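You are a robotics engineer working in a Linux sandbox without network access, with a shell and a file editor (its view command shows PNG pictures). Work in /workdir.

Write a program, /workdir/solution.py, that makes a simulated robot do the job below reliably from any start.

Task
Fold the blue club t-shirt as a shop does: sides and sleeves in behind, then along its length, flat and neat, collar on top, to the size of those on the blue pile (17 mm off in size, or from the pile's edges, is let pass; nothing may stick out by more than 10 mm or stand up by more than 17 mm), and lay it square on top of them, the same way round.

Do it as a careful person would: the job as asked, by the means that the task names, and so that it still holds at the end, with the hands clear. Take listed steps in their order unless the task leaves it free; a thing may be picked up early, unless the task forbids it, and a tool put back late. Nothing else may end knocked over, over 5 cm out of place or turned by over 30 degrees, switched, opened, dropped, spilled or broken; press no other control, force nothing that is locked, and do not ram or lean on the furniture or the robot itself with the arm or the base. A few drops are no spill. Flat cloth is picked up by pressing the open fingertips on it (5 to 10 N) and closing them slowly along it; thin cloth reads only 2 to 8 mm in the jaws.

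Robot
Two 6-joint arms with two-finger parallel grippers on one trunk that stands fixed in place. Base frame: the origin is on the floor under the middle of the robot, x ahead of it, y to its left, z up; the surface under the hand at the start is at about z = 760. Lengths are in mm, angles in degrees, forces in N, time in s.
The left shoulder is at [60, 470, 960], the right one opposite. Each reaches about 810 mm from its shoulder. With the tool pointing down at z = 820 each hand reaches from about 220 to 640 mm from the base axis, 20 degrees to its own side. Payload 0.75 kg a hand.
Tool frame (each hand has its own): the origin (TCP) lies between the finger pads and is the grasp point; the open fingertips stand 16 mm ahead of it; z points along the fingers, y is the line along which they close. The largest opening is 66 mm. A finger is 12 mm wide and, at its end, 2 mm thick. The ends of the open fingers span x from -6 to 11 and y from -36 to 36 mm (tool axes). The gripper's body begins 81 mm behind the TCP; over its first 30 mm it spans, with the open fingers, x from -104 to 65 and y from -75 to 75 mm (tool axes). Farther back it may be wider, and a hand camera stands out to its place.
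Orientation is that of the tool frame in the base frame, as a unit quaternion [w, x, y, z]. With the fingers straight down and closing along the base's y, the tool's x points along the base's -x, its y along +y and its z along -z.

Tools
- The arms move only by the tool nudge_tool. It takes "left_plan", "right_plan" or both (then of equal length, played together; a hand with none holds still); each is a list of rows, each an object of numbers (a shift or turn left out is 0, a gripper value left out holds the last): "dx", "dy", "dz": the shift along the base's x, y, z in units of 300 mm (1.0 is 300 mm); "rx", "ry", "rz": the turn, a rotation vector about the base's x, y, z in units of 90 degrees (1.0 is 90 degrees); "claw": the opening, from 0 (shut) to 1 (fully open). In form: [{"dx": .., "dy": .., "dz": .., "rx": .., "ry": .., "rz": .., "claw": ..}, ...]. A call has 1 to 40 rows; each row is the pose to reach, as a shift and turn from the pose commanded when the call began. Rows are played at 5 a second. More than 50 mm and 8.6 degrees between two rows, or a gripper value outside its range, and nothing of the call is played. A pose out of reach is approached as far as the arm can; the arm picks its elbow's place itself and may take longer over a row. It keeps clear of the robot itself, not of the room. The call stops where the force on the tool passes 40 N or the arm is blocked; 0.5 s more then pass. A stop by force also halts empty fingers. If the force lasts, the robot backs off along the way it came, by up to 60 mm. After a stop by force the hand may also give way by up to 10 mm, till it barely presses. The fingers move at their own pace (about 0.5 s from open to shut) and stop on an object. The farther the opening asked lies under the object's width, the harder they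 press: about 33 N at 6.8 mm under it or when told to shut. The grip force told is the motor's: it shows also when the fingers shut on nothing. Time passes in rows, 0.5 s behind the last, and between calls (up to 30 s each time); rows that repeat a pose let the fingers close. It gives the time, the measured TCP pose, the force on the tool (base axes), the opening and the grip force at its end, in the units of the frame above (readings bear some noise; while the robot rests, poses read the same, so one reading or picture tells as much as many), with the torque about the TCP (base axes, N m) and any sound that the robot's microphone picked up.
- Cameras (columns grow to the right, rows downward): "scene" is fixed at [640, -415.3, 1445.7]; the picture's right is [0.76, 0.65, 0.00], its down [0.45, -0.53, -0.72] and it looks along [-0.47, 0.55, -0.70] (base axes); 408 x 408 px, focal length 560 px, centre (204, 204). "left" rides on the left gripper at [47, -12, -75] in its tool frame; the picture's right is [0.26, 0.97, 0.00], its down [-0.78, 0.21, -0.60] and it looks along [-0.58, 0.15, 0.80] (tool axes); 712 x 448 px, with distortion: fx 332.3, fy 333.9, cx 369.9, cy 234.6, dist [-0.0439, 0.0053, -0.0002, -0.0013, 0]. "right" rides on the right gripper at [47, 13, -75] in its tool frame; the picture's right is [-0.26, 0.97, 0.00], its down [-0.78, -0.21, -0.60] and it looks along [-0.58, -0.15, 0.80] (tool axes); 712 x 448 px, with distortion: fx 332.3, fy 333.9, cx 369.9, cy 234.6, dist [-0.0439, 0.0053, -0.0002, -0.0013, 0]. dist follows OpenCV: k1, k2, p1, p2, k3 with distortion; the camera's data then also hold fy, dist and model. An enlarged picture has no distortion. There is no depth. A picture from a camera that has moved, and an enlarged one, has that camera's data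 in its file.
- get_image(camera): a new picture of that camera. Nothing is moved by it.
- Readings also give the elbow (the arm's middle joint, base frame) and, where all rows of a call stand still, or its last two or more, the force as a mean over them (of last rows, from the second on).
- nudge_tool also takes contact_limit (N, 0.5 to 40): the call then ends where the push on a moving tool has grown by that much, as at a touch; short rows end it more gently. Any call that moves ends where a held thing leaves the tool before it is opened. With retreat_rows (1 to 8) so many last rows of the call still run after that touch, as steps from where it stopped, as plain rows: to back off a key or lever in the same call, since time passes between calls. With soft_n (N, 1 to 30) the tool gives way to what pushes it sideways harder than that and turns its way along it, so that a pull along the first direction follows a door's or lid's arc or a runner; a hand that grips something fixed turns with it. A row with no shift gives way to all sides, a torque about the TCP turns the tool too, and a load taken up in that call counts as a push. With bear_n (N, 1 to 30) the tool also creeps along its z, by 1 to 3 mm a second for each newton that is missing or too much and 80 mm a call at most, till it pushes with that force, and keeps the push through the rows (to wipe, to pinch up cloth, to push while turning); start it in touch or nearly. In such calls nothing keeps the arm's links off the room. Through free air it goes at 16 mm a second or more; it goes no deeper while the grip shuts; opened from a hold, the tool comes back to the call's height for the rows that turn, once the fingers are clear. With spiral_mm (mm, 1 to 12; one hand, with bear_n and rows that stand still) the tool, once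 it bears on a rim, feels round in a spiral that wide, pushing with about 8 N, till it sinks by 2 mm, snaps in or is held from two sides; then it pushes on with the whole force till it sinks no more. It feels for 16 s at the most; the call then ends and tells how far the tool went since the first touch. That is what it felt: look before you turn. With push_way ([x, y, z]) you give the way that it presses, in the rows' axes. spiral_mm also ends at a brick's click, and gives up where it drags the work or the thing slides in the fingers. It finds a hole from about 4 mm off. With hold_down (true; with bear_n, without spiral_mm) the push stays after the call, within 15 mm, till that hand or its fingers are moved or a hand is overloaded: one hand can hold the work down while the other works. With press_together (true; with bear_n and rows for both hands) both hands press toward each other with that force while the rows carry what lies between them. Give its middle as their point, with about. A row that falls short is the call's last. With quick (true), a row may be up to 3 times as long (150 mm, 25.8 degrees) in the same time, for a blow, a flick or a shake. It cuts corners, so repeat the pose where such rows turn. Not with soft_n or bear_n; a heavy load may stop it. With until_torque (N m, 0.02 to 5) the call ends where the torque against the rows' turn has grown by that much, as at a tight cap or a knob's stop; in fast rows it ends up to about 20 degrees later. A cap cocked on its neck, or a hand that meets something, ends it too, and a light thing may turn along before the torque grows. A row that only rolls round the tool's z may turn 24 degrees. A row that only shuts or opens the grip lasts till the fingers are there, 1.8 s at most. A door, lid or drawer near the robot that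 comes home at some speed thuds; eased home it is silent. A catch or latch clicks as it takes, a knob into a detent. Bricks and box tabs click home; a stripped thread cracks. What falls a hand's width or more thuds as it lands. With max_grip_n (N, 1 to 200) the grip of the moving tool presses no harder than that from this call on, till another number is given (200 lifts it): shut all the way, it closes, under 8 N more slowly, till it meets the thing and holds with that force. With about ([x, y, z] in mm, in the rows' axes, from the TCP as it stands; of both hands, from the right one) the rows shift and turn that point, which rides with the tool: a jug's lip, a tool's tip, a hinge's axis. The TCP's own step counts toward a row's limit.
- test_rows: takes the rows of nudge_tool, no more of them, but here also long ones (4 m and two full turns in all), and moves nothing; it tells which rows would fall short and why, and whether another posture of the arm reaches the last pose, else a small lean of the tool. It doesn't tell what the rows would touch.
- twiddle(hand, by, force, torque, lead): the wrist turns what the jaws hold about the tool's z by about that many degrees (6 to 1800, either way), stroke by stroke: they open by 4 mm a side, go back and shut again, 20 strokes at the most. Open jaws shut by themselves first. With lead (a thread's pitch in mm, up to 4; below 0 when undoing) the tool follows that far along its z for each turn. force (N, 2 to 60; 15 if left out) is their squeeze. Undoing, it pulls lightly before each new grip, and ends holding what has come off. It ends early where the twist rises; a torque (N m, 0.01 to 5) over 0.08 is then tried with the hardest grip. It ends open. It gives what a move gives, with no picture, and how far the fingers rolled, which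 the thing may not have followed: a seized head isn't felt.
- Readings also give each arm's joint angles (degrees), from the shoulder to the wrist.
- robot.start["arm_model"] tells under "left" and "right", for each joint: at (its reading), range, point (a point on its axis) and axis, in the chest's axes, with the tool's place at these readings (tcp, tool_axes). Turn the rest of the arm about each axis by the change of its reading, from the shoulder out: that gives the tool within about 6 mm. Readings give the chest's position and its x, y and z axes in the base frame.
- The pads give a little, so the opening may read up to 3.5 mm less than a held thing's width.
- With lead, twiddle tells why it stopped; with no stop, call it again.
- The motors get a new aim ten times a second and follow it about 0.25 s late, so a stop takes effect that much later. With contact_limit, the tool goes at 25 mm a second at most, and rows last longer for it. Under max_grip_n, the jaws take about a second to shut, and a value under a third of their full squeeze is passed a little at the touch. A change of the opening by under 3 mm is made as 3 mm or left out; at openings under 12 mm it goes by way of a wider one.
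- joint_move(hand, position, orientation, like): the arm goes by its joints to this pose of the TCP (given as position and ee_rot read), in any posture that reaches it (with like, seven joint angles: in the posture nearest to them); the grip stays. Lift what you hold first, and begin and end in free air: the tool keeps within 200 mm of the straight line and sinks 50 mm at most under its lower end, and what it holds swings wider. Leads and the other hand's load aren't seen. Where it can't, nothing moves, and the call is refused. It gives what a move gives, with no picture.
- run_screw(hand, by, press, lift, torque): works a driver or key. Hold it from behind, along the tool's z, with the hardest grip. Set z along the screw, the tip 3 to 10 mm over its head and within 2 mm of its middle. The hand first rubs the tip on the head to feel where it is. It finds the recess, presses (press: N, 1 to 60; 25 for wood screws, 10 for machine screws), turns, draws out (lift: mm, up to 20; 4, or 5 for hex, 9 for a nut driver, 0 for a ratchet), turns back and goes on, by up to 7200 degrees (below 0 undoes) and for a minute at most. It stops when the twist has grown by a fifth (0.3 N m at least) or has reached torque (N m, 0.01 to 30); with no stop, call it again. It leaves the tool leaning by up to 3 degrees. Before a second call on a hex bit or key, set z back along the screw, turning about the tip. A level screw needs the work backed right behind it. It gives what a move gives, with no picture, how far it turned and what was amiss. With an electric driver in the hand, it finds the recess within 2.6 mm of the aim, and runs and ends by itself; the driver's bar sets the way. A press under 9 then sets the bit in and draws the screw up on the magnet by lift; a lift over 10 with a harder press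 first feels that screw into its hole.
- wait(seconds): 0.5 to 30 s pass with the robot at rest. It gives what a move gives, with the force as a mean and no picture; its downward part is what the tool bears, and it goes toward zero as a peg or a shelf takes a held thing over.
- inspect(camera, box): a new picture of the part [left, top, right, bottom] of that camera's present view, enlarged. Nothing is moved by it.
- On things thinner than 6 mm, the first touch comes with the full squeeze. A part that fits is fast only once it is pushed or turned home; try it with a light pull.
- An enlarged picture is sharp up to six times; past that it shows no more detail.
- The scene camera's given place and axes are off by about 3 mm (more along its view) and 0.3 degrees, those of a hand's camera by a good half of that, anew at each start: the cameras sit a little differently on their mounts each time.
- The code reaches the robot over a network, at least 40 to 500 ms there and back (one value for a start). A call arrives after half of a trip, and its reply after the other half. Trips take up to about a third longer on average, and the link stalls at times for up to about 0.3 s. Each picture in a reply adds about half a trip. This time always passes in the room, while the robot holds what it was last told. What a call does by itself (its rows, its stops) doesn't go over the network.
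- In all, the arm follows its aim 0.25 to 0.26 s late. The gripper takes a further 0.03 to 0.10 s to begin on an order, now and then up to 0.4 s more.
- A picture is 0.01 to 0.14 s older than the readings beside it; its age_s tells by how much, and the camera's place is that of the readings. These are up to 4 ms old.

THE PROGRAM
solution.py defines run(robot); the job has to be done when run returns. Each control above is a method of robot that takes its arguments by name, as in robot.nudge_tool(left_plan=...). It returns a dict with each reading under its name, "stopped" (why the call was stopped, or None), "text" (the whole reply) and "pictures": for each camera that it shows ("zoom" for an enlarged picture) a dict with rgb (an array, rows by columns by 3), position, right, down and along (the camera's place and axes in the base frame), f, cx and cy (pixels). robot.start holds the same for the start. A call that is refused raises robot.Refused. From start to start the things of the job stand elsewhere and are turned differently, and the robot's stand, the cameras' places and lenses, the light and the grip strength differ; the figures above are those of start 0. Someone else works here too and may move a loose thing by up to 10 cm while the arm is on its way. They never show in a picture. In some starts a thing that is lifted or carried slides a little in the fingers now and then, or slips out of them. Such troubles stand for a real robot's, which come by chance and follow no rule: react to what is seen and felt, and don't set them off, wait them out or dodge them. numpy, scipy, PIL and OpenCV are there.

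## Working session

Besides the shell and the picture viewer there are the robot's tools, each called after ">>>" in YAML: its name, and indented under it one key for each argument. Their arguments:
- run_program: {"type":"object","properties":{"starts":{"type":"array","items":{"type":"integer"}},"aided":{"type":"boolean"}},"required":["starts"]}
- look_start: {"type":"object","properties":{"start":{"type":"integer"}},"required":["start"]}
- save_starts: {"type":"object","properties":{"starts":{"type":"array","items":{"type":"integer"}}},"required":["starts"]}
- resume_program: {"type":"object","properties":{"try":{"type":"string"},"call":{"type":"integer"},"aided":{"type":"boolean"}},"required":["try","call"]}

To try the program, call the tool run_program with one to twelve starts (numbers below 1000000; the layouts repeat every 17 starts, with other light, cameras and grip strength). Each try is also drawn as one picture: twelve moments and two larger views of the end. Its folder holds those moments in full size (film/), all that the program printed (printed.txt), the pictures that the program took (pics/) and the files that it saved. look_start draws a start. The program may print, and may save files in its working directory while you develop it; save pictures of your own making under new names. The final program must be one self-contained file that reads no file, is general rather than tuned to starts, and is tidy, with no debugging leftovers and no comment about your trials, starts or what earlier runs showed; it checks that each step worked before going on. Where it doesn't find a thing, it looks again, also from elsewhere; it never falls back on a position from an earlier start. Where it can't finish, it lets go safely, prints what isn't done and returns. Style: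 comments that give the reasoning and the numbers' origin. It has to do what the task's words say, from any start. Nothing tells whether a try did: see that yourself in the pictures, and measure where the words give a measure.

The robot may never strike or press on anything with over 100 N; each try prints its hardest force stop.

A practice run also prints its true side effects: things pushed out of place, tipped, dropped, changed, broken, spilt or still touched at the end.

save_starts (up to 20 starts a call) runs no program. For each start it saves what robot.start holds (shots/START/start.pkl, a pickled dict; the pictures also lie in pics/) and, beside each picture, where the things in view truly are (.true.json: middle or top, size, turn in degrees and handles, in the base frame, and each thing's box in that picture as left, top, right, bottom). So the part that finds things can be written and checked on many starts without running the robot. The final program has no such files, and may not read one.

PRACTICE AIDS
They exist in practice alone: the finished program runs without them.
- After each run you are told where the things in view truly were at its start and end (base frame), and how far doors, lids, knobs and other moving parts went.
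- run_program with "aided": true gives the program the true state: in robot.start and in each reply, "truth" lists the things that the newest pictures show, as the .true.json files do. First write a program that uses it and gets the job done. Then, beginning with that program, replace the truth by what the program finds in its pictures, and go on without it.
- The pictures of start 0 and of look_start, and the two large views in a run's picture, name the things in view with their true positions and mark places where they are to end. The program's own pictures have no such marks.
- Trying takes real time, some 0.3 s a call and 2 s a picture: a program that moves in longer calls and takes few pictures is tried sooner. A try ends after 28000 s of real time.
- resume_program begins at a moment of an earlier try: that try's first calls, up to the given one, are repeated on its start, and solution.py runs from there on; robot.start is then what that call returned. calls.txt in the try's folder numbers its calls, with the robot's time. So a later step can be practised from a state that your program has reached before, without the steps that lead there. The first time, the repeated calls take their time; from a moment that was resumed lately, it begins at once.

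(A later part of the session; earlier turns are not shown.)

```bash
cd /workdir && ls && wc -l src/*.py && cat src/a_head.py src/b_view.py src/c_arm.py
```

```text
crop.py
exp.py
fake.py
lib0.py
mk.sh
mont.py
o0.py
off.py
old
old_c_arm.py
old_c_arm2.py
old_xlib.py
pics
probe.py
runs
seq.py
shots
solution.py
src
st.sh
start0
t1.py
t10.py
t11.py
t12.py
t13.py
t14.py
t15.py
t16.py
t17.py
t18.py
t19.py
t2.py
t20.py
t21.py
t22.py
t23.py
t24.py
t25.py
t26.py
t27.py
t28.py
t29.py
t3.py
t30.py
t31.py
t32.py
t33.py
t34.py
t35.py
t36.py
t4.py
t5.py
t6.py
t7.py
t8.py
t9.py
t_body.py
t_lag.py
t_map.py
t_reach.py
t_survey.py
v
xlib.py
   65 src/a_head.py
  241 src/b_view.py
  405 src/c_arm.py
  315 src/d_sight.py
   67 src/dbg.py
  206 src/e_cloth.py
  283 src/f_fold.py
  126 src/g_pile.py
  167 src/h_stack.py
 1875 total
import re
from contextlib import suppress

import numpy as np
import cv2
from scipy import ndimage
from scipy.optimize import least_squares
from scipy.spatial.transform import Rotation

HANDS = ("left", "right")
TABLE_Z = 760.0
UP = np.array([0.0, 0.0, 1.0])


def unit(v):
    v = np.asarray(v, float)
    return v / max(np.linalg.norm(v), 1e-9)


def norm(v):
    return float(np.linalg.norm(v))


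def rot(vector):
    """Rotation matrix of a rotation vector in radians."""
    return cv2.Rodrigues(np.asarray(vector, float))[0]


def rotvec(matrix):
    return Rotation.from_matrix(matrix).as_rotvec()


def at(xy, height=0.0):
    """The point so far above the table."""
    return np.array([xy[0], xy[1], TABLE_Z + height])


def across(v):
    """A plane vector turned a quarter turn to the left."""
    return np.array([-v[1], v[0]])


def heading(degrees):
    return np.array([np.cos(np.radians(degrees)), np.sin(np.radians(degrees))])


def bearing(v):
    return float(np.degrees(np.arctan2(v[1], v[0])))


def wrap(degrees):
    return (degrees + 180.0) % 360.0 - 180.0


def disc(radius):
    return cv2.getStructuringElement(cv2.MORPH_ELLIPSE, (2 * radius + 1,) * 2)


def grow(mask, radius):
    return cv2.dilate(mask.astype(np.uint8), disc(radius)) > 0


def shrink(mask, radius):
    return cv2.erode(mask.astype(np.uint8), disc(radius)) > 0


# ---------------------------------------------------------------- pictures

# Top views are drawn on one grid over the table: rows run along x, columns along y.
CELL = 1.5
GRID_ORIGIN = np.array([150.0, -810.0])
GRID_SHAPE = (520, 1000)

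# Outlines of the fingers in the left camera, as tangents (right, down); the right
# camera is its mirror image. They are drawn a little wide, as the mounts vary.
OPEN_FINGERS = (
    [(-1.3, -0.27), (-0.30, -0.335), (-0.30, -0.21), (-0.90, 0.78), (-1.3, 0.78)],
    [(0.325, -0.175), (0.262, -0.07), (0.435, 0.78), (1.3, 0.78), (1.3, 0.30), (0.87, 0.13)],
)
SHUT_FINGERS = (
    [(0.01, -0.26), (-0.30, -0.13), (-0.52, -0.16), (-0.67, -0.07), (-0.79, 0.20), (-0.80, 0.38),
     (-1.1, 0.78), (1.0, 0.78), (0.91, 0.35), (0.82, 0.13), (0.46, 0.05)],
)


def to_cells(xy):
    """Table coordinates to (column, row) of the grid."""
    return ((np.asarray(xy, float)[..., :2] - GRID_ORIGIN) / CELL)[..., ::-1]


def from_cells(cells):
    return np.asarray(cells, float)[..., ::-1] * CELL + GRID_ORIGIN


GRID_XY = from_cells(np.dstack(np.meshgrid(np.arange(GRID_SHAPE[1]),
                                           np.arange(GRID_SHAPE[0])))).astype(np.float32)


def blueness(rgb):
    """How much of a pixel's colour is blue over red, -1 to 1, whatever its brightness."""
    rgb = rgb.astype(np.float32)
    return (rgb[..., 2] - rgb[..., 0]) / (rgb[..., 2] + rgb[..., 0] + 16.0)


class View:
    """One picture with its camera; place and axes are corrected once it has been located."""

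    def __init__(self, picture, camera, opening=None):
        self.camera = camera
        self.rgb = np.asarray(picture["rgb"])
        self.told_place = np.array(picture["position"], float)
        axes = np.array([picture["right"], picture["down"], picture["along"]], float).T
        self.told_axes = Rotation.from_matrix(axes).as_matrix()
        self.place, self.axes = self.told_place.copy(), self.told_axes.copy()
        self.focal = np.array([picture["f"], picture.get("fy", picture["f"])], float)
        self.centre = np.array([picture["cx"], picture["cy"]], float)
        self.dist = np.array(picture.get("dist", np.zeros(5)), float)
        self.located = False
        self.clear = np.ones(self.rgb.shape[:2], np.uint8)
        if opening is not None:
            for outline in OPEN_FINGERS if opening > 60 else SHUT_FINGERS + OPEN_FINGERS * (opening > 12):
                outline = np.array(outline) * (1 if camera == "left" else -1, 1)
                cv2.fillPoly(self.clear, [np.int32(np.round(self.pixels(outline)))], 0)

    def pixels(self, tangents):
        x, y = tangents[..., 0], tangents[..., 1]
        k1, k2, p1, p2, k3 = self.dist.astype(x.dtype)
        r2 = np.minimum(x * x + y * y, 3.0)
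        gain = 1 + r2 * (k1 + r2 * (k2 + r2 * k3))
        u = x * gain + 2 * p1 * x * y + p2 * (r2 + 2 * x * x)
        v = y * gain + 2 * p2 * x * y + p1 * (r2 + 2 * y * y)
        return np.stack([u, v], -1) * self.focal.astype(x.dtype) + self.centre.astype(x.dtype)

    def tangents(self, points):
        """Directions of base-frame points in the camera; points behind it land far outside."""
        points = np.asarray(points)
        local = (points - self.place.astype(points.dtype)) @ self.axes.astype(points.dtype)
        return np.where(local[..., 2:] > 5, local[..., :2] / np.maximum(local[..., 2:], 5), 3)

    def project(self, points):
        return self.pixels(self.tangents(points))

    def rays(self, pixels):
        matrix = np.array([[self.focal[0], 0, self.centre[0]], [0, self.focal[1], self.centre[1]], [0, 0, 1]])
        flat = cv2.undistortPoints(np.asarray(pixels, float).reshape(-1, 1, 2), matrix, self.dist)[:, 0]
        return np.c_[flat, np.ones(len(flat))] @ self.axes.T

    def on_plane(self, pixels, height=0.0):
        rays = self.rays(pixels)
        return (self.place + rays * ((TABLE_Z + height - self.place[2]) / rays[:, 2:]))[:, :2]

    def from_above(self, height=0.0):
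        """The picture redrawn on the grid: colours, what is seen, and mm per pixel there."""
        points = np.dstack([GRID_XY, np.full(GRID_SHAPE, TABLE_Z + height, np.float32)])
        uv = np.ascontiguousarray(self.project(points), np.float32)
        colours = cv2.remap(self.rgb, uv, None, cv2.INTER_LINEAR)
        seen = cv2.remap(self.clear * 255, uv, None, cv2.INTER_LINEAR) > 250
        offset = points - self.place.astype(np.float32)
        reach = np.linalg.norm(offset, axis=2)
        depth = np.maximum(offset @ self.axes[:, 2].astype(np.float32), 1)
        coarse = np.sqrt(depth ** 3 / max(self.place[2] - TABLE_Z - height, 1)) / self.focal[0]
        return colours, seen & (reach < 4 * (self.place[2] - TABLE_Z)), coarse.astype(np.float32)

    def pattern(self):
        """The table cover's pattern from above, free of the lighting, and where it shows."""
        colours, seen, coarse = self.from_above()
        smooth = cv2.GaussianBlur(colours, (0, 0), 1.0)
        blue = shrink(blueness(smooth) > 0.15, 3)
        lit = cv2.blur(smooth.max(2), (9, 9)) > 14
        seen = shrink(seen & lit & ~grow(blue, 7), 1) & (coarse < 4.5)
        weight = seen.astype(np.float32)
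        green = np.log(smooth[..., 1].astype(np.float32) + 12)
        mean = cv2.GaussianBlur(green * weight, (0, 0), 6) / (cv2.GaussianBlur(weight, (0, 0), 6) + 1e-6)
        return (green - mean) * weight, seen, coarse


def match_patches(pattern, seen, reference, known, search, half=14, most=110):
    """Pairs of table points that show the same piece of pattern in two top views."""
    size = (2 * half + 1,) * 2
    whole = cv2.blur(seen.astype(np.float32), size) > 0.97
    whole &= cv2.blur(pattern * pattern, size) > 0.08 ** 2
    whole &= cv2.blur(known.astype(np.float32), size) > 0.8
    margin = half + search
    whole[:margin] = whole[-margin - 1:] = whole[:, :margin] = whole[:, -margin - 1:] = False
    stride = max(6, int(np.sqrt(whole.sum() / most)))
    pairs = []
    for row, col in np.argwhere(whole[::stride, ::stride]) * stride:
        patch = pattern[row - half:row + half + 1, col - half:col + half + 1]
        area = reference[row - margin:row + margin + 1, col - margin:col + margin + 1]
        score = cv2.matchTemplate(area, patch, cv2.TM_CCOEFF_NORMED)
        _, best, _, (u, v) = cv2.minMaxLoc(score)
        if best < 0.55 or not (0 < u < 2 * search and 0 < v < 2 * search):
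            continue
        du = (score[v, u + 1] - score[v, u - 1]) / (2 * (2 * best - score[v, u + 1] - score[v, u - 1]) + 1e-9)
        dv = (score[v + 1, u] - score[v - 1, u]) / (2 * (2 * best - score[v + 1, u] - score[v - 1, u]) + 1e-9)
        pairs.append([(col, row), (col + u + du - search, row + v + dv - search)])
    return from_cells(np.array(pairs, float).reshape(-1, 2, 2))


def consistent(pairs, tolerance):
    """The pairs that one mapping between two views of a plane explains."""
    if len(pairs) < 8:
        return pairs[:0]
    _, good = cv2.findHomography(pairs[:, 0], pairs[:, 1], cv2.RANSAC, tolerance)
    good = np.zeros(len(pairs), bool) if good is None else good[:, 0] > 0
    return pairs[good] if good.sum() >= max(8, 0.3 * len(pairs)) else pairs[:0]


def local_rays(view, xy):
    return (np.c_[xy, np.full(len(xy), TABLE_Z)] - view.place) @ view.axes


def hit_table(place, axes, rays):
    rays = rays @ axes.T
    return place[:2] + rays[:, :2] * ((TABLE_Z - place[2]) / rays[:, 2:])


class TableMap:
    """The pattern of the table cover as a map, on which every later picture is located.

    The arms' readings are degrees off, which is centimetres on the table; the
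    pattern gives a camera's place to about a millimetre.
    """

    def __init__(self, views):
        for search, tolerance in ((40, 5.0), (10, 2.5), (4, 1.5)):
            links = self.adjust(views, search, tolerance)
        self.sum = np.zeros(GRID_SHAPE, np.float32)
        self.weight = np.zeros(GRID_SHAPE, np.float32)
        for view, count in zip(views, links):
            view.located = count >= 25
            if view.located:
                self.add(view)
< truncated lines 335-555 >
...w.told_place) - self.tcp
        scale = np.array([2.0] * 3 + [0.012] * 3)   # how well a picture tells it (mm, radians)
        rows = self.jacobian(self.tcp, self.axes) / scale[:, None]
        self.sightings.append((self.tcp, self.moves, rows.T @ rows, rows.T @ (np.r_[shift, rotvec(turn)] / scale)))

    def error(self, tcp, axes):
        """Shift and turn from reading to truth, as joint offsets fitted to near and recent sightings."""
        if not self.sightings:
            return np.zeros(6)
        places, moves, normals, sides = map(np.array, zip(*self.sightings[-40:]))
        weights = (0.5 + np.linalg.norm(places - tcp, axis=1) / 100 + 0.3 * np.minimum(self.moves - moves, 3)) ** -2
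        offsets = np.linalg.solve(np.eye(6) / 0.04 ** 2 + np.tensordot(weights, normals, 1), weights @ sides)
        return self.jacobian(tcp, axes) @ offsets

    def truth_of(self, tcp, axes, opening=None):
        error = self.error(tcp, axes)
        axes = rot(error[3:]) @ axes
        return Pose(tcp + error[:3] + axes @ TIP, axes, opening)

    def reading_for(self, pose):
        """The reading at which the tool truly has this pose."""
        tcp = pose.tip - pose.axes @ TIP
        error = self.error(tcp, pose.axes)
        error = self.error(tcp - error[:3], rot(-error[3:]) @ pose.axes)
        return tcp - error[:3], rot(-error[3:]) @ pose.axes

    def spare(self, tip, axes):
        """Degrees (or mm of clearance) left to the nearest limit, for a stack of tool axes."""
        error = self.error(tip - axes[0] @ TIP, axes[0])
        pointing = axes[:, :, 2] @ rot(-error[3:]).T
        wrist = tip - error[:3] - axes @ TIP - pointing * self.hand - self.shoulder
        span, radius = np.linalg.norm(wrist, axis=1), np.linalg.norm(wrist[:, :2], axis=1)
        cosine = (self.upper ** 2 - self.fore ** 2 + span ** 2) / (2 * span * self.upper)
        upper = np.arctan2(radius, wrist[:, 2]) - np.arccos(np.minimum(cosine, 1))
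        elbow = self.upper * np.c_[wrist[:, :2] * (np.sin(upper) / radius)[:, None], np.cos(upper)]
        forearm = (wrist - elbow) / self.fore
        pitch = np.c_[-wrist[:, 1], wrist[:, 0], 0 * radius] / radius[:, None]
        ahead, aside, under = (np.sum(pointing * axis, 1) for axis in (forearm, pitch, np.cross(pitch, forearm)))
        bend, roll = np.degrees([np.arctan2(np.hypot(aside, under), ahead), np.arctan2(np.abs(aside), under)])
        hinge, fingers = np.cross(forearm, pointing), axes[:, :, 1] @ rot(-error[3:]).T
        twist = np.degrees(np.arctan2(np.sum(fingers * np.cross(hinge, pointing), 1), np.sum(fingers * hinge, 1)))
        body = tip + np.swapaxes(axes @ BODY.T, 1, 2)
        if self.pile is not None:
            over = np.abs(self.pile.local(body)) < (PILE_LENGTH / 2 + 25, PILE_WIDTH / 2 + 25)
            body[..., 2] -= PILE_TOP * over.all(2)
        clearance = body[..., 2].min(1) - TABLE_Z
        # The arms stand on a bench: a wrist must stay ahead of x = 203 or over z = 980, as test_rows tells.
        bench = np.maximum(*(wrist + self.shoulder - (203, 0, 980)).T[::2])
        # Kept in hand: 14 mm of stretch, 1.5 degrees at the shoulder, 6 at the wrist and 8 mm under the
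        # gripper's body. Near the straight wrist, or bent upward from it, the forearm would roll over.
        return np.min([(self.upper + self.fore - 14 - span) / 5, self.most_bend - 9 - bend, 169 - np.abs(twist), clearance - 8,
                       self.most_shoulder - 1.5 - np.degrees(upper) + UPPER_ARM_KINK, bend - 20, 95 - roll, bench / 3], 0)

    def leaned(self, pose):
        """The pose, leaned in the arm's plane no more than the arm needs to reach it, and what is then spare."""
        axes = tipped(pose.axes, bearing(pose.tip - self.shoulder), sorted(range(-60, 110), key=abs))
        spare = self.spare(pose.tip, axes)
        best = np.argmax(np.minimum(spare, 0))
        return Pose(pose.tip, axes[best], pose.opening), spare[best]

    def within_reach(self, pose):
        """The pose with the lean that it needs; if no lean will do, it is drawn in toward the shoulder."""
        inward = np.r_[unit((self.shoulder - pose.tip)[:2]), 0.0]
        for short in range(0, 300, 3):
            near, spare = self.leaned(pose.shifted(inward * short, pose.opening))
            if spare >= 0:
                break
        return near

    def upright(self, tip, opening=None, turn=0.0):
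        """Fingers down at `tip`, turned so much from the way that the arm points."""
        return Pose(tip, tool_axes(bearing(tip - self.shoulder) + turn), opening)

    def gaze(self, point, turn, lean, distance):
        """The pose from which the left camera sees `point` between the open fingers; it leans more if it must."""
        sight = np.array([44.5, -12, -91]) + distance * np.array([-0.44, 0.08, 0.894])   # from the fingertips
        for axes in tool_axes(bearing(point - self.shoulder) + turn, np.arange(lean, 70, 3.0)):
            if self.spare(point - axes @ sight, axes[None])[0] >= 0:
                break
        return Pose(point - axes @ sight, axes, JAWS)

    def halfway(self, first, second):
        """The pose between two others. The wrist can't roll round by the back, so it takes the long way."""
        middle = first.toward(second, 0.5)
        turns = [wrap(pose.facing() - bearing(pose.tip - self.shoulder)) for pose in (first, second)]
        return self.upright(middle.tip, middle.opening, np.mean(turns)) if np.ptp(turns) > 130 else middle

    def stances(self, tip, ridge, turns):
        """The best ways to stand at `tip` with both fingertips level, for a ridge of cloth that runs along
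        `ridge`, the hand's turn being between the two `turns`: their faults, and their tool axes."""
        straight = bearing(tip - self.shoulder)
        turn, lean = np.mgrid[0:360:5, -52:53:4].reshape(2, -1)
        turn = wrap(turn + ridge - straight)
        axes = tool_axes(straight + turn, lean)
        fault = (wrap(2 * (straight + turn - ridge)) / 2) ** 2 + 0.1 * lean ** 2 + 0.005 * turn ** 2
        fault[(self.spare(tip, axes) < 0.5) | (turn < turns[0]) | (turn > turns[1])] = np.inf
        best = np.argsort(fault)[:150]
        return fault[best], axes[best]


class Trouble(Exception):
    """A step has not worked; what lies on the table has to be looked at afresh."""


class Rig:
    """Both arms and their cameras."""

    def __init__(self, robot):
        self.robot = robot
        self.arms = {hand: Arm(hand, robot.start) for hand in HANDS}
        self.map = None
        self.clock = 0.0

    def pose(self, hand):
        """Where the hand truly is."""
        arm = self.arms[hand]
        return arm.truth_of(arm.tcp, arm.axes, arm.opening)

    def send(self, rows, **options):
        """One call of the arms' tool; the rows are aims, for each hand."""
        arguments = {}
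        for hand in rows[0]:
            start = self.arms[hand].aim
            arguments[hand + "_plan"] = plan = []
            for pose in (row[hand] for row in rows):
                values = np.r_[(pose.tip - start.tip) / 300, rotvec(pose.axes @ start.axes.T) / (np.pi / 2)]
                plan.append(dict(zip(("dx", "dy", "dz", "rx", "ry", "rz"), map(float, values))))
                if pose.opening is not None:
                    plan[-1]["claw"] = float(np.clip(pose.opening / JAWS, 0, 1))
        return self.call(self.robot.nudge_tool, **arguments, **options)

    def call(self, tool, **arguments):
        try:
            reply = tool(**arguments)
        except self.robot.Refused as refusal:
            raise Trouble("a move was refused: %s" % refusal)
        self.clock = reply["clock"]
        for arm in self.arms.values():
            arm.read(reply)
        return reply

    def swing(self, hand, pose):
        """Go by the joints, into the usual posture: the way out for a wrist that has wound up against an end."""
        arm = self.arms[hand]
        x, y, z, w = map(float, Rotation.from_matrix(pose.axes).as_quat())
        straight = bearing(pose.tip - arm.shoulder)
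        self.call(self.robot.joint_move, hand=hand, position=(pose.tip - pose.axes @ TIP).tolist(), orientation=[w, x, y, z],
                  like=[-straight, 15, 0, 70, 0, 95, wrap(pose.facing() - straight)])
        arm.aim, arm.unsure = arm.likely_aim(False), True

    def play(self, plans, fine=False, **options):
        """Play rows of true poses, as many for each hand. Fine moves go on from the last one's error."""
        arms = {hand: self.arms[hand] for hand in plans}
        wanted = [{hand: Pose(*arms[hand].reading_for(pose), pose.opening) for hand, pose in zip(plans, poses)}
                  for poses in zip(*plans.values())]
        while wanted:
            offsets = {hand: arm.rest if fine else arm.offset for hand, arm in arms.items()}
            aims = [arm.aims_for([row[hand] for row in wanted], offsets[hand]) for hand, arm in arms.items()]
            rows, served, last = [], [], {hand: arm.aim for hand, arm in arms.items()}
            for index, poses in enumerate(zip(*aims)):   # no step may pass 50 mm or 8.6 degrees
                row = dict(zip(arms, poses))
                parts = max(last[hand].steps_to(row[hand], 49.5, 8.5) for hand in arms)
                rows += [{hand: last[hand].toward(row[hand], (i + 1) / parts) for hand in arms} for i in range(parts)]
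                served += [index] * (parts - 1) + [index + 1]
                last = row
            reply = self.send(rows[:40], **options)
            # A row that falls short is the call's last; that hand's aim is then as far as it has got.
            short = dict(re.findall(r"(left|right) hand out of reach[^:]*: row (\d+)", reply["text"]))
            end = min([len(rows), 40] + [int(row) for row in short.values()]) - 1
            done = max(served[end], served[end - 1] * (end > 0) + bool(short))
            for hand, arm in arms.items():
                aim = Pose(rows[end][hand].tip, rows[end][hand].axes)
                if reply["stopped"] or hand in short or norm(aim.tip - arm.tcp - offsets[hand][:3]) > 40:
                    aim = arm.likely_aim(reply["stopped"])
                # Only a free arm tells its usual error, and the first moves tell most.
                free = arm.opening > 20 and not fine and done == len(wanted)
                trust = 1.0 if arm.unsure and not (short or reply["stopped"]) else max(0.25, 1 / (1.3 + arm.moves)) * free
                arm.arrived(aim, offsets[hand], trust)
                arm.unsure = hand in short or arm.unsure and bool(short)
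            if reply["stopped"]:
                raise Trouble("a move was stopped: %s" % reply["stopped"])
            goal, wanted = wanted[done - 1], wanted[done:]
            if done and any(norm(goal[hand].tip - arm.tcp) > 45 for hand, arm in arms.items()):
                raise Trouble("an arm has fallen short")

    def reachable(self, poses, linked):
        """The poses as the arms can take them. Linked hands hold one cloth: where one falls short, both give way."""
        for _ in range(3):
            near = {hand: self.arms[hand].within_reach(pose) for hand, pose in poses.items()}
            short = max((near[hand].tip - poses[hand].tip for hand in poses), key=norm)
            if not linked or norm(short) < 1:
                break
            poses = {hand: pose.shifted(short, pose.opening) for hand, pose in poses.items()}
        if len(near) == 2:   # where the hands come close, the left one leans out of the way
            left, right = near["left"], near["right"]
            axes = tipped(left.axes, bearing(right.tip - left.tip), np.arange(0, 60, 2.0))
            room = np.minimum(gaps(left.tip, axes, right.tip, right.axes[None])[:, 0], APART)
            room[1:] += 5 * np.minimum(self.arms["left"].spare(left.tip, axes)[1:], 0)
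            near["left"] = Pose(left.tip, axes[np.argmax(room)], left.opening)
            if room.max() < APART - 6: print('DBG close', room.max(), left.tip, right.tip)  #D
        return near

    def stances(self, grips):
        """Level poses for one hand or both, clear of each other; `grips` holds what Arm.stances takes."""
        faults, axes = zip(*(self.arms[hand].stances(*grip) for hand, grip in grips.items()))
        tips, fault = [grip[0] for grip in grips.values()], faults[0]
        if len(grips) == 2:
            fault = np.where(gaps(tips[0], axes[0], tips[1], axes[1]) < APART, np.inf, np.add.outer(*faults))
        if np.isinf(fault.min()):
            return None
        best = np.unravel_index(np.argmin(fault), fault.shape)
        return {hand: Pose(tip, stack[i]) for hand, tip, stack, i in zip(grips, tips, axes, best)}

    def go(self, *waypoints, step=42.0, turn=7.5, stay=0, linked=False, fine=False):
        """Lead the hands through waypoints (each a pose for every hand), leaning them as reach demands."""
        last, rows = {hand: self.pose(hand) for hand in waypoints[0]}, []
        for poses in waypoints:
            poses = self.reachable(poses, linked)
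            middle = {hand: self.arms[hand].halfway(last[hand], poses[hand]) for hand in poses}
            count = max(middle[hand].steps_to(poses[hand], step / 2, turn / 2) for hand in poses)
            for share in np.linspace(0, 2, count + 1)[1:]:
                ends = (last, middle, share) if share < 1 else (middle, poses, share - 1)
                rows.append(self.reachable({h: ends[0][h].toward(ends[1][h], ends[2]) for h in poses}, linked))
            last = poses
        self.play({hand: [row[hand] for row in rows + rows[-1:] * stay] for hand in last}, fine)

    def settle(self, tips, tolerance=2.0, tries=2):
        """Friction leaves the fingertips some millimetres off: move on by what is missing."""
        for _ in range(tries):
            plans = {}
            for hand, tip in tips.items():
                now = self.pose(hand)
                if norm(tip - now.tip) > tolerance:
                    plans[hand] = [self.arms[hand].carried(now, (tip - now.tip) * share) for share in (0.6, 1.0)]
            if not plans:
                break
            self.play(plans, fine=True)

    def grip(self, openings, **options):
        """Move the fingers alone."""
        self.send([{hand: self.arms[hand].aim.shifted(0, opening) for hand, opening in openings.items()}], **options)

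    def view(self, hand, picture):
        """A hand camera's picture, with its pose as far as the arm's errors are known."""
        arm = self.arms[hand]
        view = View(picture, hand, arm.opening)
        error = arm.error(arm.tcp, arm.axes)
        turn = rot(error[3:])
        view.place = arm.tcp + error[:3] + turn @ (view.told_place - arm.tcp)
        view.axes = turn @ view.told_axes
        return view

    def look(self, hand):
        view = self.view(hand, self.robot.get_image(camera=hand)["pictures"][hand])
        if self.map is not None and self.map.locate(view):
            self.arms[hand].note(view)
        return view
```

```bash
cd /workdir && cat src/d_sight.py
```

```text
# ---------------------------------------------------------------- what lies on the table

BLUE = 0.15   # the shirts' blueness is over 0.3 even in shade; that of the cover and the print is under 0.05

# Shapes are in mm: (toward the collar, to the left of that). The pile's were measured on its top shirt.
PILE_TOP = 42.0
PILE_LENGTH, PILE_WIDTH = 222.0, 180.0
SIDES = (0, 90, 180, 270)   # the ways to the collar, the left, the fold and the right


def mirrored(half):
    """A whole outline from its left half."""
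    half = np.array(half, float)
    return np.vstack([half, half[::-1] * (1, -1)])


PILE_OUTLINE = mirrored([(-110, 70), (-102, 83), (-75, 87), (80, 90), (90, 84), (99, 61), (108, 50), (98, 20)])
PILE_PRINT = mirrored([(-80, 12), (-55, 12), (2, 36)])


def cells_in(polygon):
    mask = np.zeros(GRID_SHAPE, np.uint8)
    cv2.fillPoly(mask, [np.int32(np.round(to_cells(polygon) * 8))], 1, shift=3)
    return mask > 0


def sample(image, xy):
    """Values of a top view at table points."""
    cells = to_cells(xy)
    return ndimage.map_coordinates(image.astype(np.float32), [cells[..., 1], cells[..., 0]], order=1, mode="nearest")


def depth_in(mask):
    """Distance from the mask's rim in mm, positive inside."""
    inside, outside = (np.minimum(cv2.distanceTransform(m.astype(np.uint8), cv2.DIST_L2, 5), 999) for m in (mask, ~mask))
    return np.where(mask, inside - 0.5, 0.5 - outside) * CELL


def largest_part(mask):
    count, labels, stats, _ = cv2.connectedComponentsWithStats(mask.astype(np.uint8))
    return labels == 1 + np.argmax(stats[1:, cv2.CC_STAT_AREA]) if count > 1 else mask


def along_rim(polygon, spacing=6.0):
    """Evenly spaced points on a polygon."""
    pieces = zip(polygon, np.roll(polygon, -1, 0))
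    return np.vstack([np.linspace(a, b, max(1, int(norm(b - a) / spacing)), endpoint=False) for a, b in pieces])


class Frame:
    """A place on the table with a heading in degrees."""

    def __init__(self, origin, angle):
        self.origin, self.angle = np.array(origin, float), float(angle)
        self.axes = np.array([heading(angle), across(heading(angle))])

    def __call__(self, points):
        return self.origin + np.asarray(points, float) @ self.axes

    def local(self, xy):
        return (np.asarray(xy, float)[..., :2] - self.origin) @ self.axes.T


def search_shape(evidence, polygons, rim):
    """The frame in which a shape (an outline, then its holes) covers most of the evidence (-1 to 1) and
    least of it lies just outside the points of its `rim`; with the share that agrees."""
    coarse = 4
    small = cv2.resize(evidence.astype(np.float32), None, fx=1 / coarse, fy=1 / coarse, interpolation=cv2.INTER_AREA)
    size, middle = CELL * coarse, (polygons[0].min(0) + polygons[0].max(0)) / 2
    half = int(np.linalg.norm(polygons[0] - middle, axis=1).max() / size) + 6
    best = (-np.inf, None)
    for angle in range(0, 360, 4):
        turned = Frame((half, half), angle)
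        body, band = np.zeros((2, 2 * half + 1, 2 * half + 1), np.uint8)
        cv2.fillPoly(body, [np.int32(np.round(turned((p - middle) / size)[:, ::-1] * 8)) for p in polygons], 1, shift=3)
        band[tuple(np.int32(np.round(turned((rim - middle) / size))).T)] = 1
        weights = np.float32(np.where(grow(band, 3), 2.0 * body - 1, 0.3 * body))
        scores = cv2.filter2D(small, -1, weights / np.abs(weights).sum(), borderType=cv2.BORDER_CONSTANT)
        _, score, _, cell = cv2.minMaxLoc(scores)
        if score > best[0]:
            place = Frame(from_cells((np.array(cell) + 0.5) * coarse - 0.5), angle)
            best = (score, Frame(place(-middle), angle))
    return best


def snap(frame, points, mask, seen, scale=3.0):
    """Move a frame till its points lie on the mask's rim; points far from the rim count little."""
    depth, known = depth_in(mask), shrink(seen, 3)

    def moved(x):
        return Frame(frame.origin + x[:2] * 10, frame.angle + x[2] * 3)

    points = points[sample(known, frame(points)) > 0.5]
    if len(points) < 10:
        return frame
    return moved(least_squares(lambda x: sample(depth, moved(x)(points)), np.zeros(3), loss="cauchy",
                               f_scale=scale, diff_step=None, x_scale=1.0, jac="3-point").x)


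def follow(frame, outline, views, height, shifts, turns=(0,)):
    """The frame moved by one of these shifts and turns to where the views show the outline, and the misfit in mm."""
    blue, seen = blue_in(views, height)
    depth, known = depth_in(ndimage.binary_fill_holes(shrink(grow(blue, 3), 3))), shrink(seen, 3)
    found = []
    for turn in turns:
        points = Frame((0, 0), frame.angle + turn)(outline) + frame(shifts)[:, None]
        off = np.where(sample(known, points) > 0.5, np.minimum(np.abs(sample(depth, points)), 8), 4).mean(1)
        off += 0.005 * np.linalg.norm(shifts, axis=1)
        found.append((off.min(), Frame(frame(shifts[np.argmin(off)]), frame.angle + turn)))
    return min(found, key=lambda fit: fit[0])[::-1]


def table_edge(views):
    """The x at which the red cover begins; the table's edge runs along y."""
    colours, seen = top_view(views)
    colours = colours.astype(np.float32) + 5
    red = (colours[..., 0] > 2 * colours[..., 1]) & (colours[..., 0] > 1.6 * colours[..., 2])
    middle = np.abs(GRID_XY[0, :, 1] - 150) < 350
    share = red[:, middle].sum(1) / np.maximum(seen[:, middle].sum(1), 50)
    covered = np.flatnonzero(ndimage.minimum_filter1d(share, 15, origin=-7) > 0.04)
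    if not len(covered):
        raise Trouble("the table's edge is not in view")
    return float(GRID_XY[covered[0], 0, 0])


def blue_in(views, height):
    """Where the views show blue at this height, and where they show anything."""
    colours, seen = top_view(views, height)
    return (blueness(cv2.GaussianBlur(colours, (0, 0), 0.8)) > BLUE) & seen, seen


def find_pile(views):
    """The frame of the pile's top shirt, by its outline and its print; None if it is not in view."""
    blue, seen = blue_in(views, PILE_TOP - 5)
    score, frame = search_shape(2.0 * blue - seen, [PILE_OUTLINE, PILE_PRINT], np.vstack([along_rim(PILE_OUTLINE), along_rim(PILE_PRINT)]))
    print('DBG pile score', round(score, 2))  #D
    if score < 0.6:   # the pile scores 0.62 to 0.85, other blue shapes less
        return None
    solid = ndimage.binary_fill_holes(shrink(grow(blue, 5), 5))
    return snap(frame, along_rim(PILE_OUTLINE), solid, seen)


def find_loaded_pile(views, last):
    """The frame of the pile with the shirt on it, near its last one; None if it is not there."""
    outline = along_rim(mirrored([(-112, 80), (-104, 92), (85, 94), (106, 60)]), 8)
    frame, misfit = follow(last, outline, views, PILE_TOP + 8, np.mgrid[-90:91:3, -90:91:3].reshape(2, -1).T, range(-21, 22, 3))
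    print('DBG loaded misfit', round(misfit, 1))  #D
    return frame if misfit < 6 else None


class Sight:
    """The loose shirt from above: its outline, and its print."""

    def __init__(self, views, pile, height=6.0):
        self.views, self.height = views, height
        votes = np.zeros(GRID_SHAPE, np.float32)
        self.seen = np.zeros(GRID_SHAPE, bool)
        for view in views:
            colours, seen, coarse = view.from_above(height)
            if pile is not None:
                seen &= ~self.behind(pile, view, height)
            tint = blueness(cv2.GaussianBlur(colours, (0, 0), 0.8))
            # A raised fold hides the cover from one side only, so red that is seen outweighs blue.
            # Grey may be cover, but also print, deep shade or an arm.
            light = colours.max(2)
            blue = tint > BLUE * np.clip(light / 70, 0.35, 1)   # in deep shade all colours fade
            vote = np.where(blue, 1.0, np.where(tint < -0.25, -4.0, -0.9 * (light > 60)))
            votes += seen * vote / np.maximum(coarse, 0.7) ** 3
            self.seen |= seen
        self.blue = grow(shrink(votes > 0, 1), 1)
        # The print is white: gaps of its size within the blue are cloth too.
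        self.cloth = ndimage.binary_fill_holes(largest_part(shrink(grow(self.blue, 4), 4)))
        self.area = self.cloth.sum() * CELL ** 2
        self.points = GRID_XY[self.cloth].astype(float)
        self.depth = depth_in(self.cloth)

    @staticmethod
    def behind(pile, view, height):
        """The cells that the pile hides from a camera; its lower shirt may stand out by 15 mm."""
        corners = pile(mirrored([(-PILE_LENGTH / 2 - 12, PILE_WIDTH / 2 + 15), (PILE_LENGTH / 2 + 15, PILE_WIDTH / 2 + 15)]))
        above = view.place[2] - TABLE_Z
        shadow = view.place[:2] + (corners - view.place[:2]) * (above - height) / (above - PILE_TOP)
        return cells_in(cv2.convexHull(np.float32(np.vstack([corners, shadow])))[:, 0])

    def inner(self, depth):
        if self.depth.max() < 15:
            raise Trouble("the shirt is not in view")
        return self.points[sample(self.depth, self.points) > depth]

    def tip(self, way, inset=15.0):
        """The spot just inside the cloth's farthest end in this direction, and the way that end points."""
        inner = self.inner(4)
        end = inner[np.argmax(inner @ way)]
        near = self.points[np.linalg.norm(self.points - end, axis=1) < 40]
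        out = unit(end - near.mean(0))
        return end - out * (inset - 5), out

    def corner(self, near, out, radius):
        """The cloth's corner that points toward `out`, within `radius` of `near`; None if there is none."""
        inner = self.inner(3)
        inner = inner[np.linalg.norm(inner - near, axis=1) < radius + 8]
        corner = inner[np.argmax(inner @ out)] + out * 4 if len(inner) else None
        return corner if len(inner) and norm(corner - near) < radius else None

    def ends(self):
        """The two tips that lie farthest apart, the left one first."""
        hull = cv2.convexHull(np.float32(self.inner(0)))[:, 0].astype(float)
        gaps = hull[:, None] - hull
        way = unit(gaps[np.unravel_index(np.argmax(np.linalg.norm(gaps, axis=2)), gaps.shape[:2])])
        way = way * np.sign(way[1] or 1)
        return self.tip(way), self.tip(-way)

    def reach(self, point, way, most=70.0):
        """How far the cloth goes on from a point in this direction; negative if it ends before the point."""
        steps = np.arange(-most, most, 0.5)
        inside = sample(self.depth, point + np.outer(steps, way)) > 0
        return float(steps[np.flatnonzero(inside)[-1]]) if inside.any() else -most

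    def agrees(self, view, pile, spot):
        """Whether a closer picture still shows the cloth round this spot where it was."""
        close = Sight([view], pile)
        zone = close.seen & self.seen & (np.linalg.norm(GRID_XY - spot[:2].astype(np.float32), axis=2) < 90)
        wrong = zone & ((close.blue & (self.depth < -14)) | (~close.blue & shrink(self.blue, 8)))
        return wrong.sum() < 0.12 * zone.sum() + 30


# The shirt as it lies flat, from the middle of its hem; measured on pictures of it.
SHIRT = mirrored([(0, 157), (242, 159), (236, 200), (315, 248), (372, 165), (408, 72), (424, 53), (412, 35)])
SHIRT_PRINT = mirrored([(200, 55), (228, 55), (322, 45)])
SHIRT_LENGTH, SHIRT_SIDE = 424.0, 157.0
SLEEVE_TIP = SHIRT[3]


def cut(polygon, point, away):
    """What is left of a polygon when all beyond `point`, in the direction `away`, is taken off."""
    beyond = (polygon - point) @ np.asarray(away, float)
    kept = []
    for a, b, over_a, over_b in zip(polygon, np.roll(polygon, -1, 0), beyond, np.roll(beyond, -1)):
        if over_a <= 0:
            kept.append(a)
        if over_a * over_b < 0:
            kept.append(a + (b - a) * over_a / (over_a - over_b))
    return np.array(kept)


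def between(left, right):
    """The shirt between two lines along it."""
    return cut(cut(SHIRT, (0, left), (0, 1)), (0, right), (0, -1))


class Lie:
    """Where a flat part of the shirt lies. Only its true edges are fitted, unless it is `whole`."""

    def __init__(self, sight, part, whole=False):
        rim = along_rim(part)
        rim = rim[[whole or cv2.pointPolygonTest(np.float32(SHIRT), tuple(point), True) < 1.5 for point in rim]]
        _, frame = search_shape(2.0 * sight.cloth - sight.seen, [part], rim)
        self.frame = frame = snap(frame, rim, sight.cloth, sight.seen)
        self.misfit = float(np.minimum(np.abs(sample(sight.depth, frame(rim))), 15).mean())
        # Only the front bears a print.
        self.front = (cells_in(frame(SHIRT_PRINT)) & sight.cloth & ~sight.blue).sum() * CELL ** 2 > 200


def flat_side(sight):
    """The lie of a sleeve with its shoulder and the collar, and its side (1 or -1); None if none lies flat."""
    part = np.vstack([SHIRT[1:11], [(380, -60), (330, 10), (260, 110)]])
    lie, side = min(((Lie(sight, part * (1, side)), side) for side in (1, -1)), key=lambda known: known[0].misfit)
    print('DBG side', round(lie.misfit, 1), side, lie.front, round(lie.frame.angle))  #D
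    return (lie, side) if lie.misfit < 3.8 else None   # mm; true fits are off by 1 to 3.5, false ones by 4 and more


class Stacked:
    """The shirt on the pile, in the pile's frame: what is left of the room above the pile when each view has
    cut away all that isn't blue in it. The first view is from straight above."""

    STEP = 2.0
    HEIGHTS = np.arange(PILE_TOP + 10, PILE_TOP + 71, STEP)

    def __init__(self, views, pile):
        grid = np.dstack(np.mgrid[-180:181:self.STEP, -160:161:self.STEP])
        points = np.float32([np.dstack([pile(grid), np.full(grid.shape[:2], TABLE_Z + height)]) for height in self.HEIGHTS])
        solid = np.ones(points.shape[:3], bool)
        for view in views:
            colours = cv2.GaussianBlur(view.rgb, (0, 0), 0.7)
            body = largest_part(grow(shrink(blueness(colours) > BLUE * np.clip(colours.max(2) / 70, 0.35, 1), 1), 1))
            free = np.uint8(view.clear & ~ndimage.binary_fill_holes(shrink(grow(body, 5), 5)))
            if view is not views[0] and body.any():   # from the side, the print may lie on the skyline
                cv2.fillConvexPoly(free, cv2.convexHull(cv2.findNonZero(np.uint8(body))), 0)
            pixels = np.ascontiguousarray(view.project(points).reshape(-1, grid.shape[1], 2), np.float32)
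            solid &= cv2.remap(free, pixels, None, cv2.INTER_NEAREST).reshape(solid.shape) == 0
        foot = largest_part(grow(shrink(solid[0], 2), 2))
        core = grow(shrink(foot, 9), 9)   # without what is narrower than 36 mm
        if core.sum() * self.STEP ** 2 < 0.6 * PILE_LENGTH * PILE_WIDTH:
            raise Trouble("the shirt does not cover the pile")
        self.points = grid[foot]
        # How far it reaches toward the collar, the left, the fold and the right; and how much of that is a mere tag.
        self.reach = np.array([(self.points @ heading(way)).max() for way in SIDES])
        self.tags = self.reach - [(grid[core] @ heading(way)).max() for way in SIDES]
        self.height = float(np.sort(solid.cumprod(0).sum(0)[foot])[-20] - 1) * self.STEP + 10
        colours, _ = top_view(views[:1], PILE_TOP + 30)
        red, green, blue = (sample(colours[..., i], pile(self.points)) + 8 for i in range(3))
        inner = shrink(foot, 8)[foot]
        cork = inner & (red > 1.6 * blue) & (green > 0.6 * red)
        self.cork = np.median(self.points[cork], 0) if cork.sum() * self.STEP ** 2 > 150 else None
        feathers = self.points[inner & (red > 0.7 * blue) & ~cork]
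        if self.cork is not None:
            feathers = feathers[(np.linalg.norm(feathers - self.cork, axis=1) < 100) & (feathers[:, 0] > self.cork[0])]
        # The way that the printed shuttlecock points is the way to the collar.
        self.askew = bearing(feathers.mean(0) - self.cork) if self.cork is not None and len(feathers) * self.STEP ** 2 > 1200 else None

    def farthest(self, way):
        """Where along this side the shirt reaches out most."""
        out = self.points @ heading(way)
        return float((self.points[out > out.max() - 5] @ across(heading(way))).mean())
```

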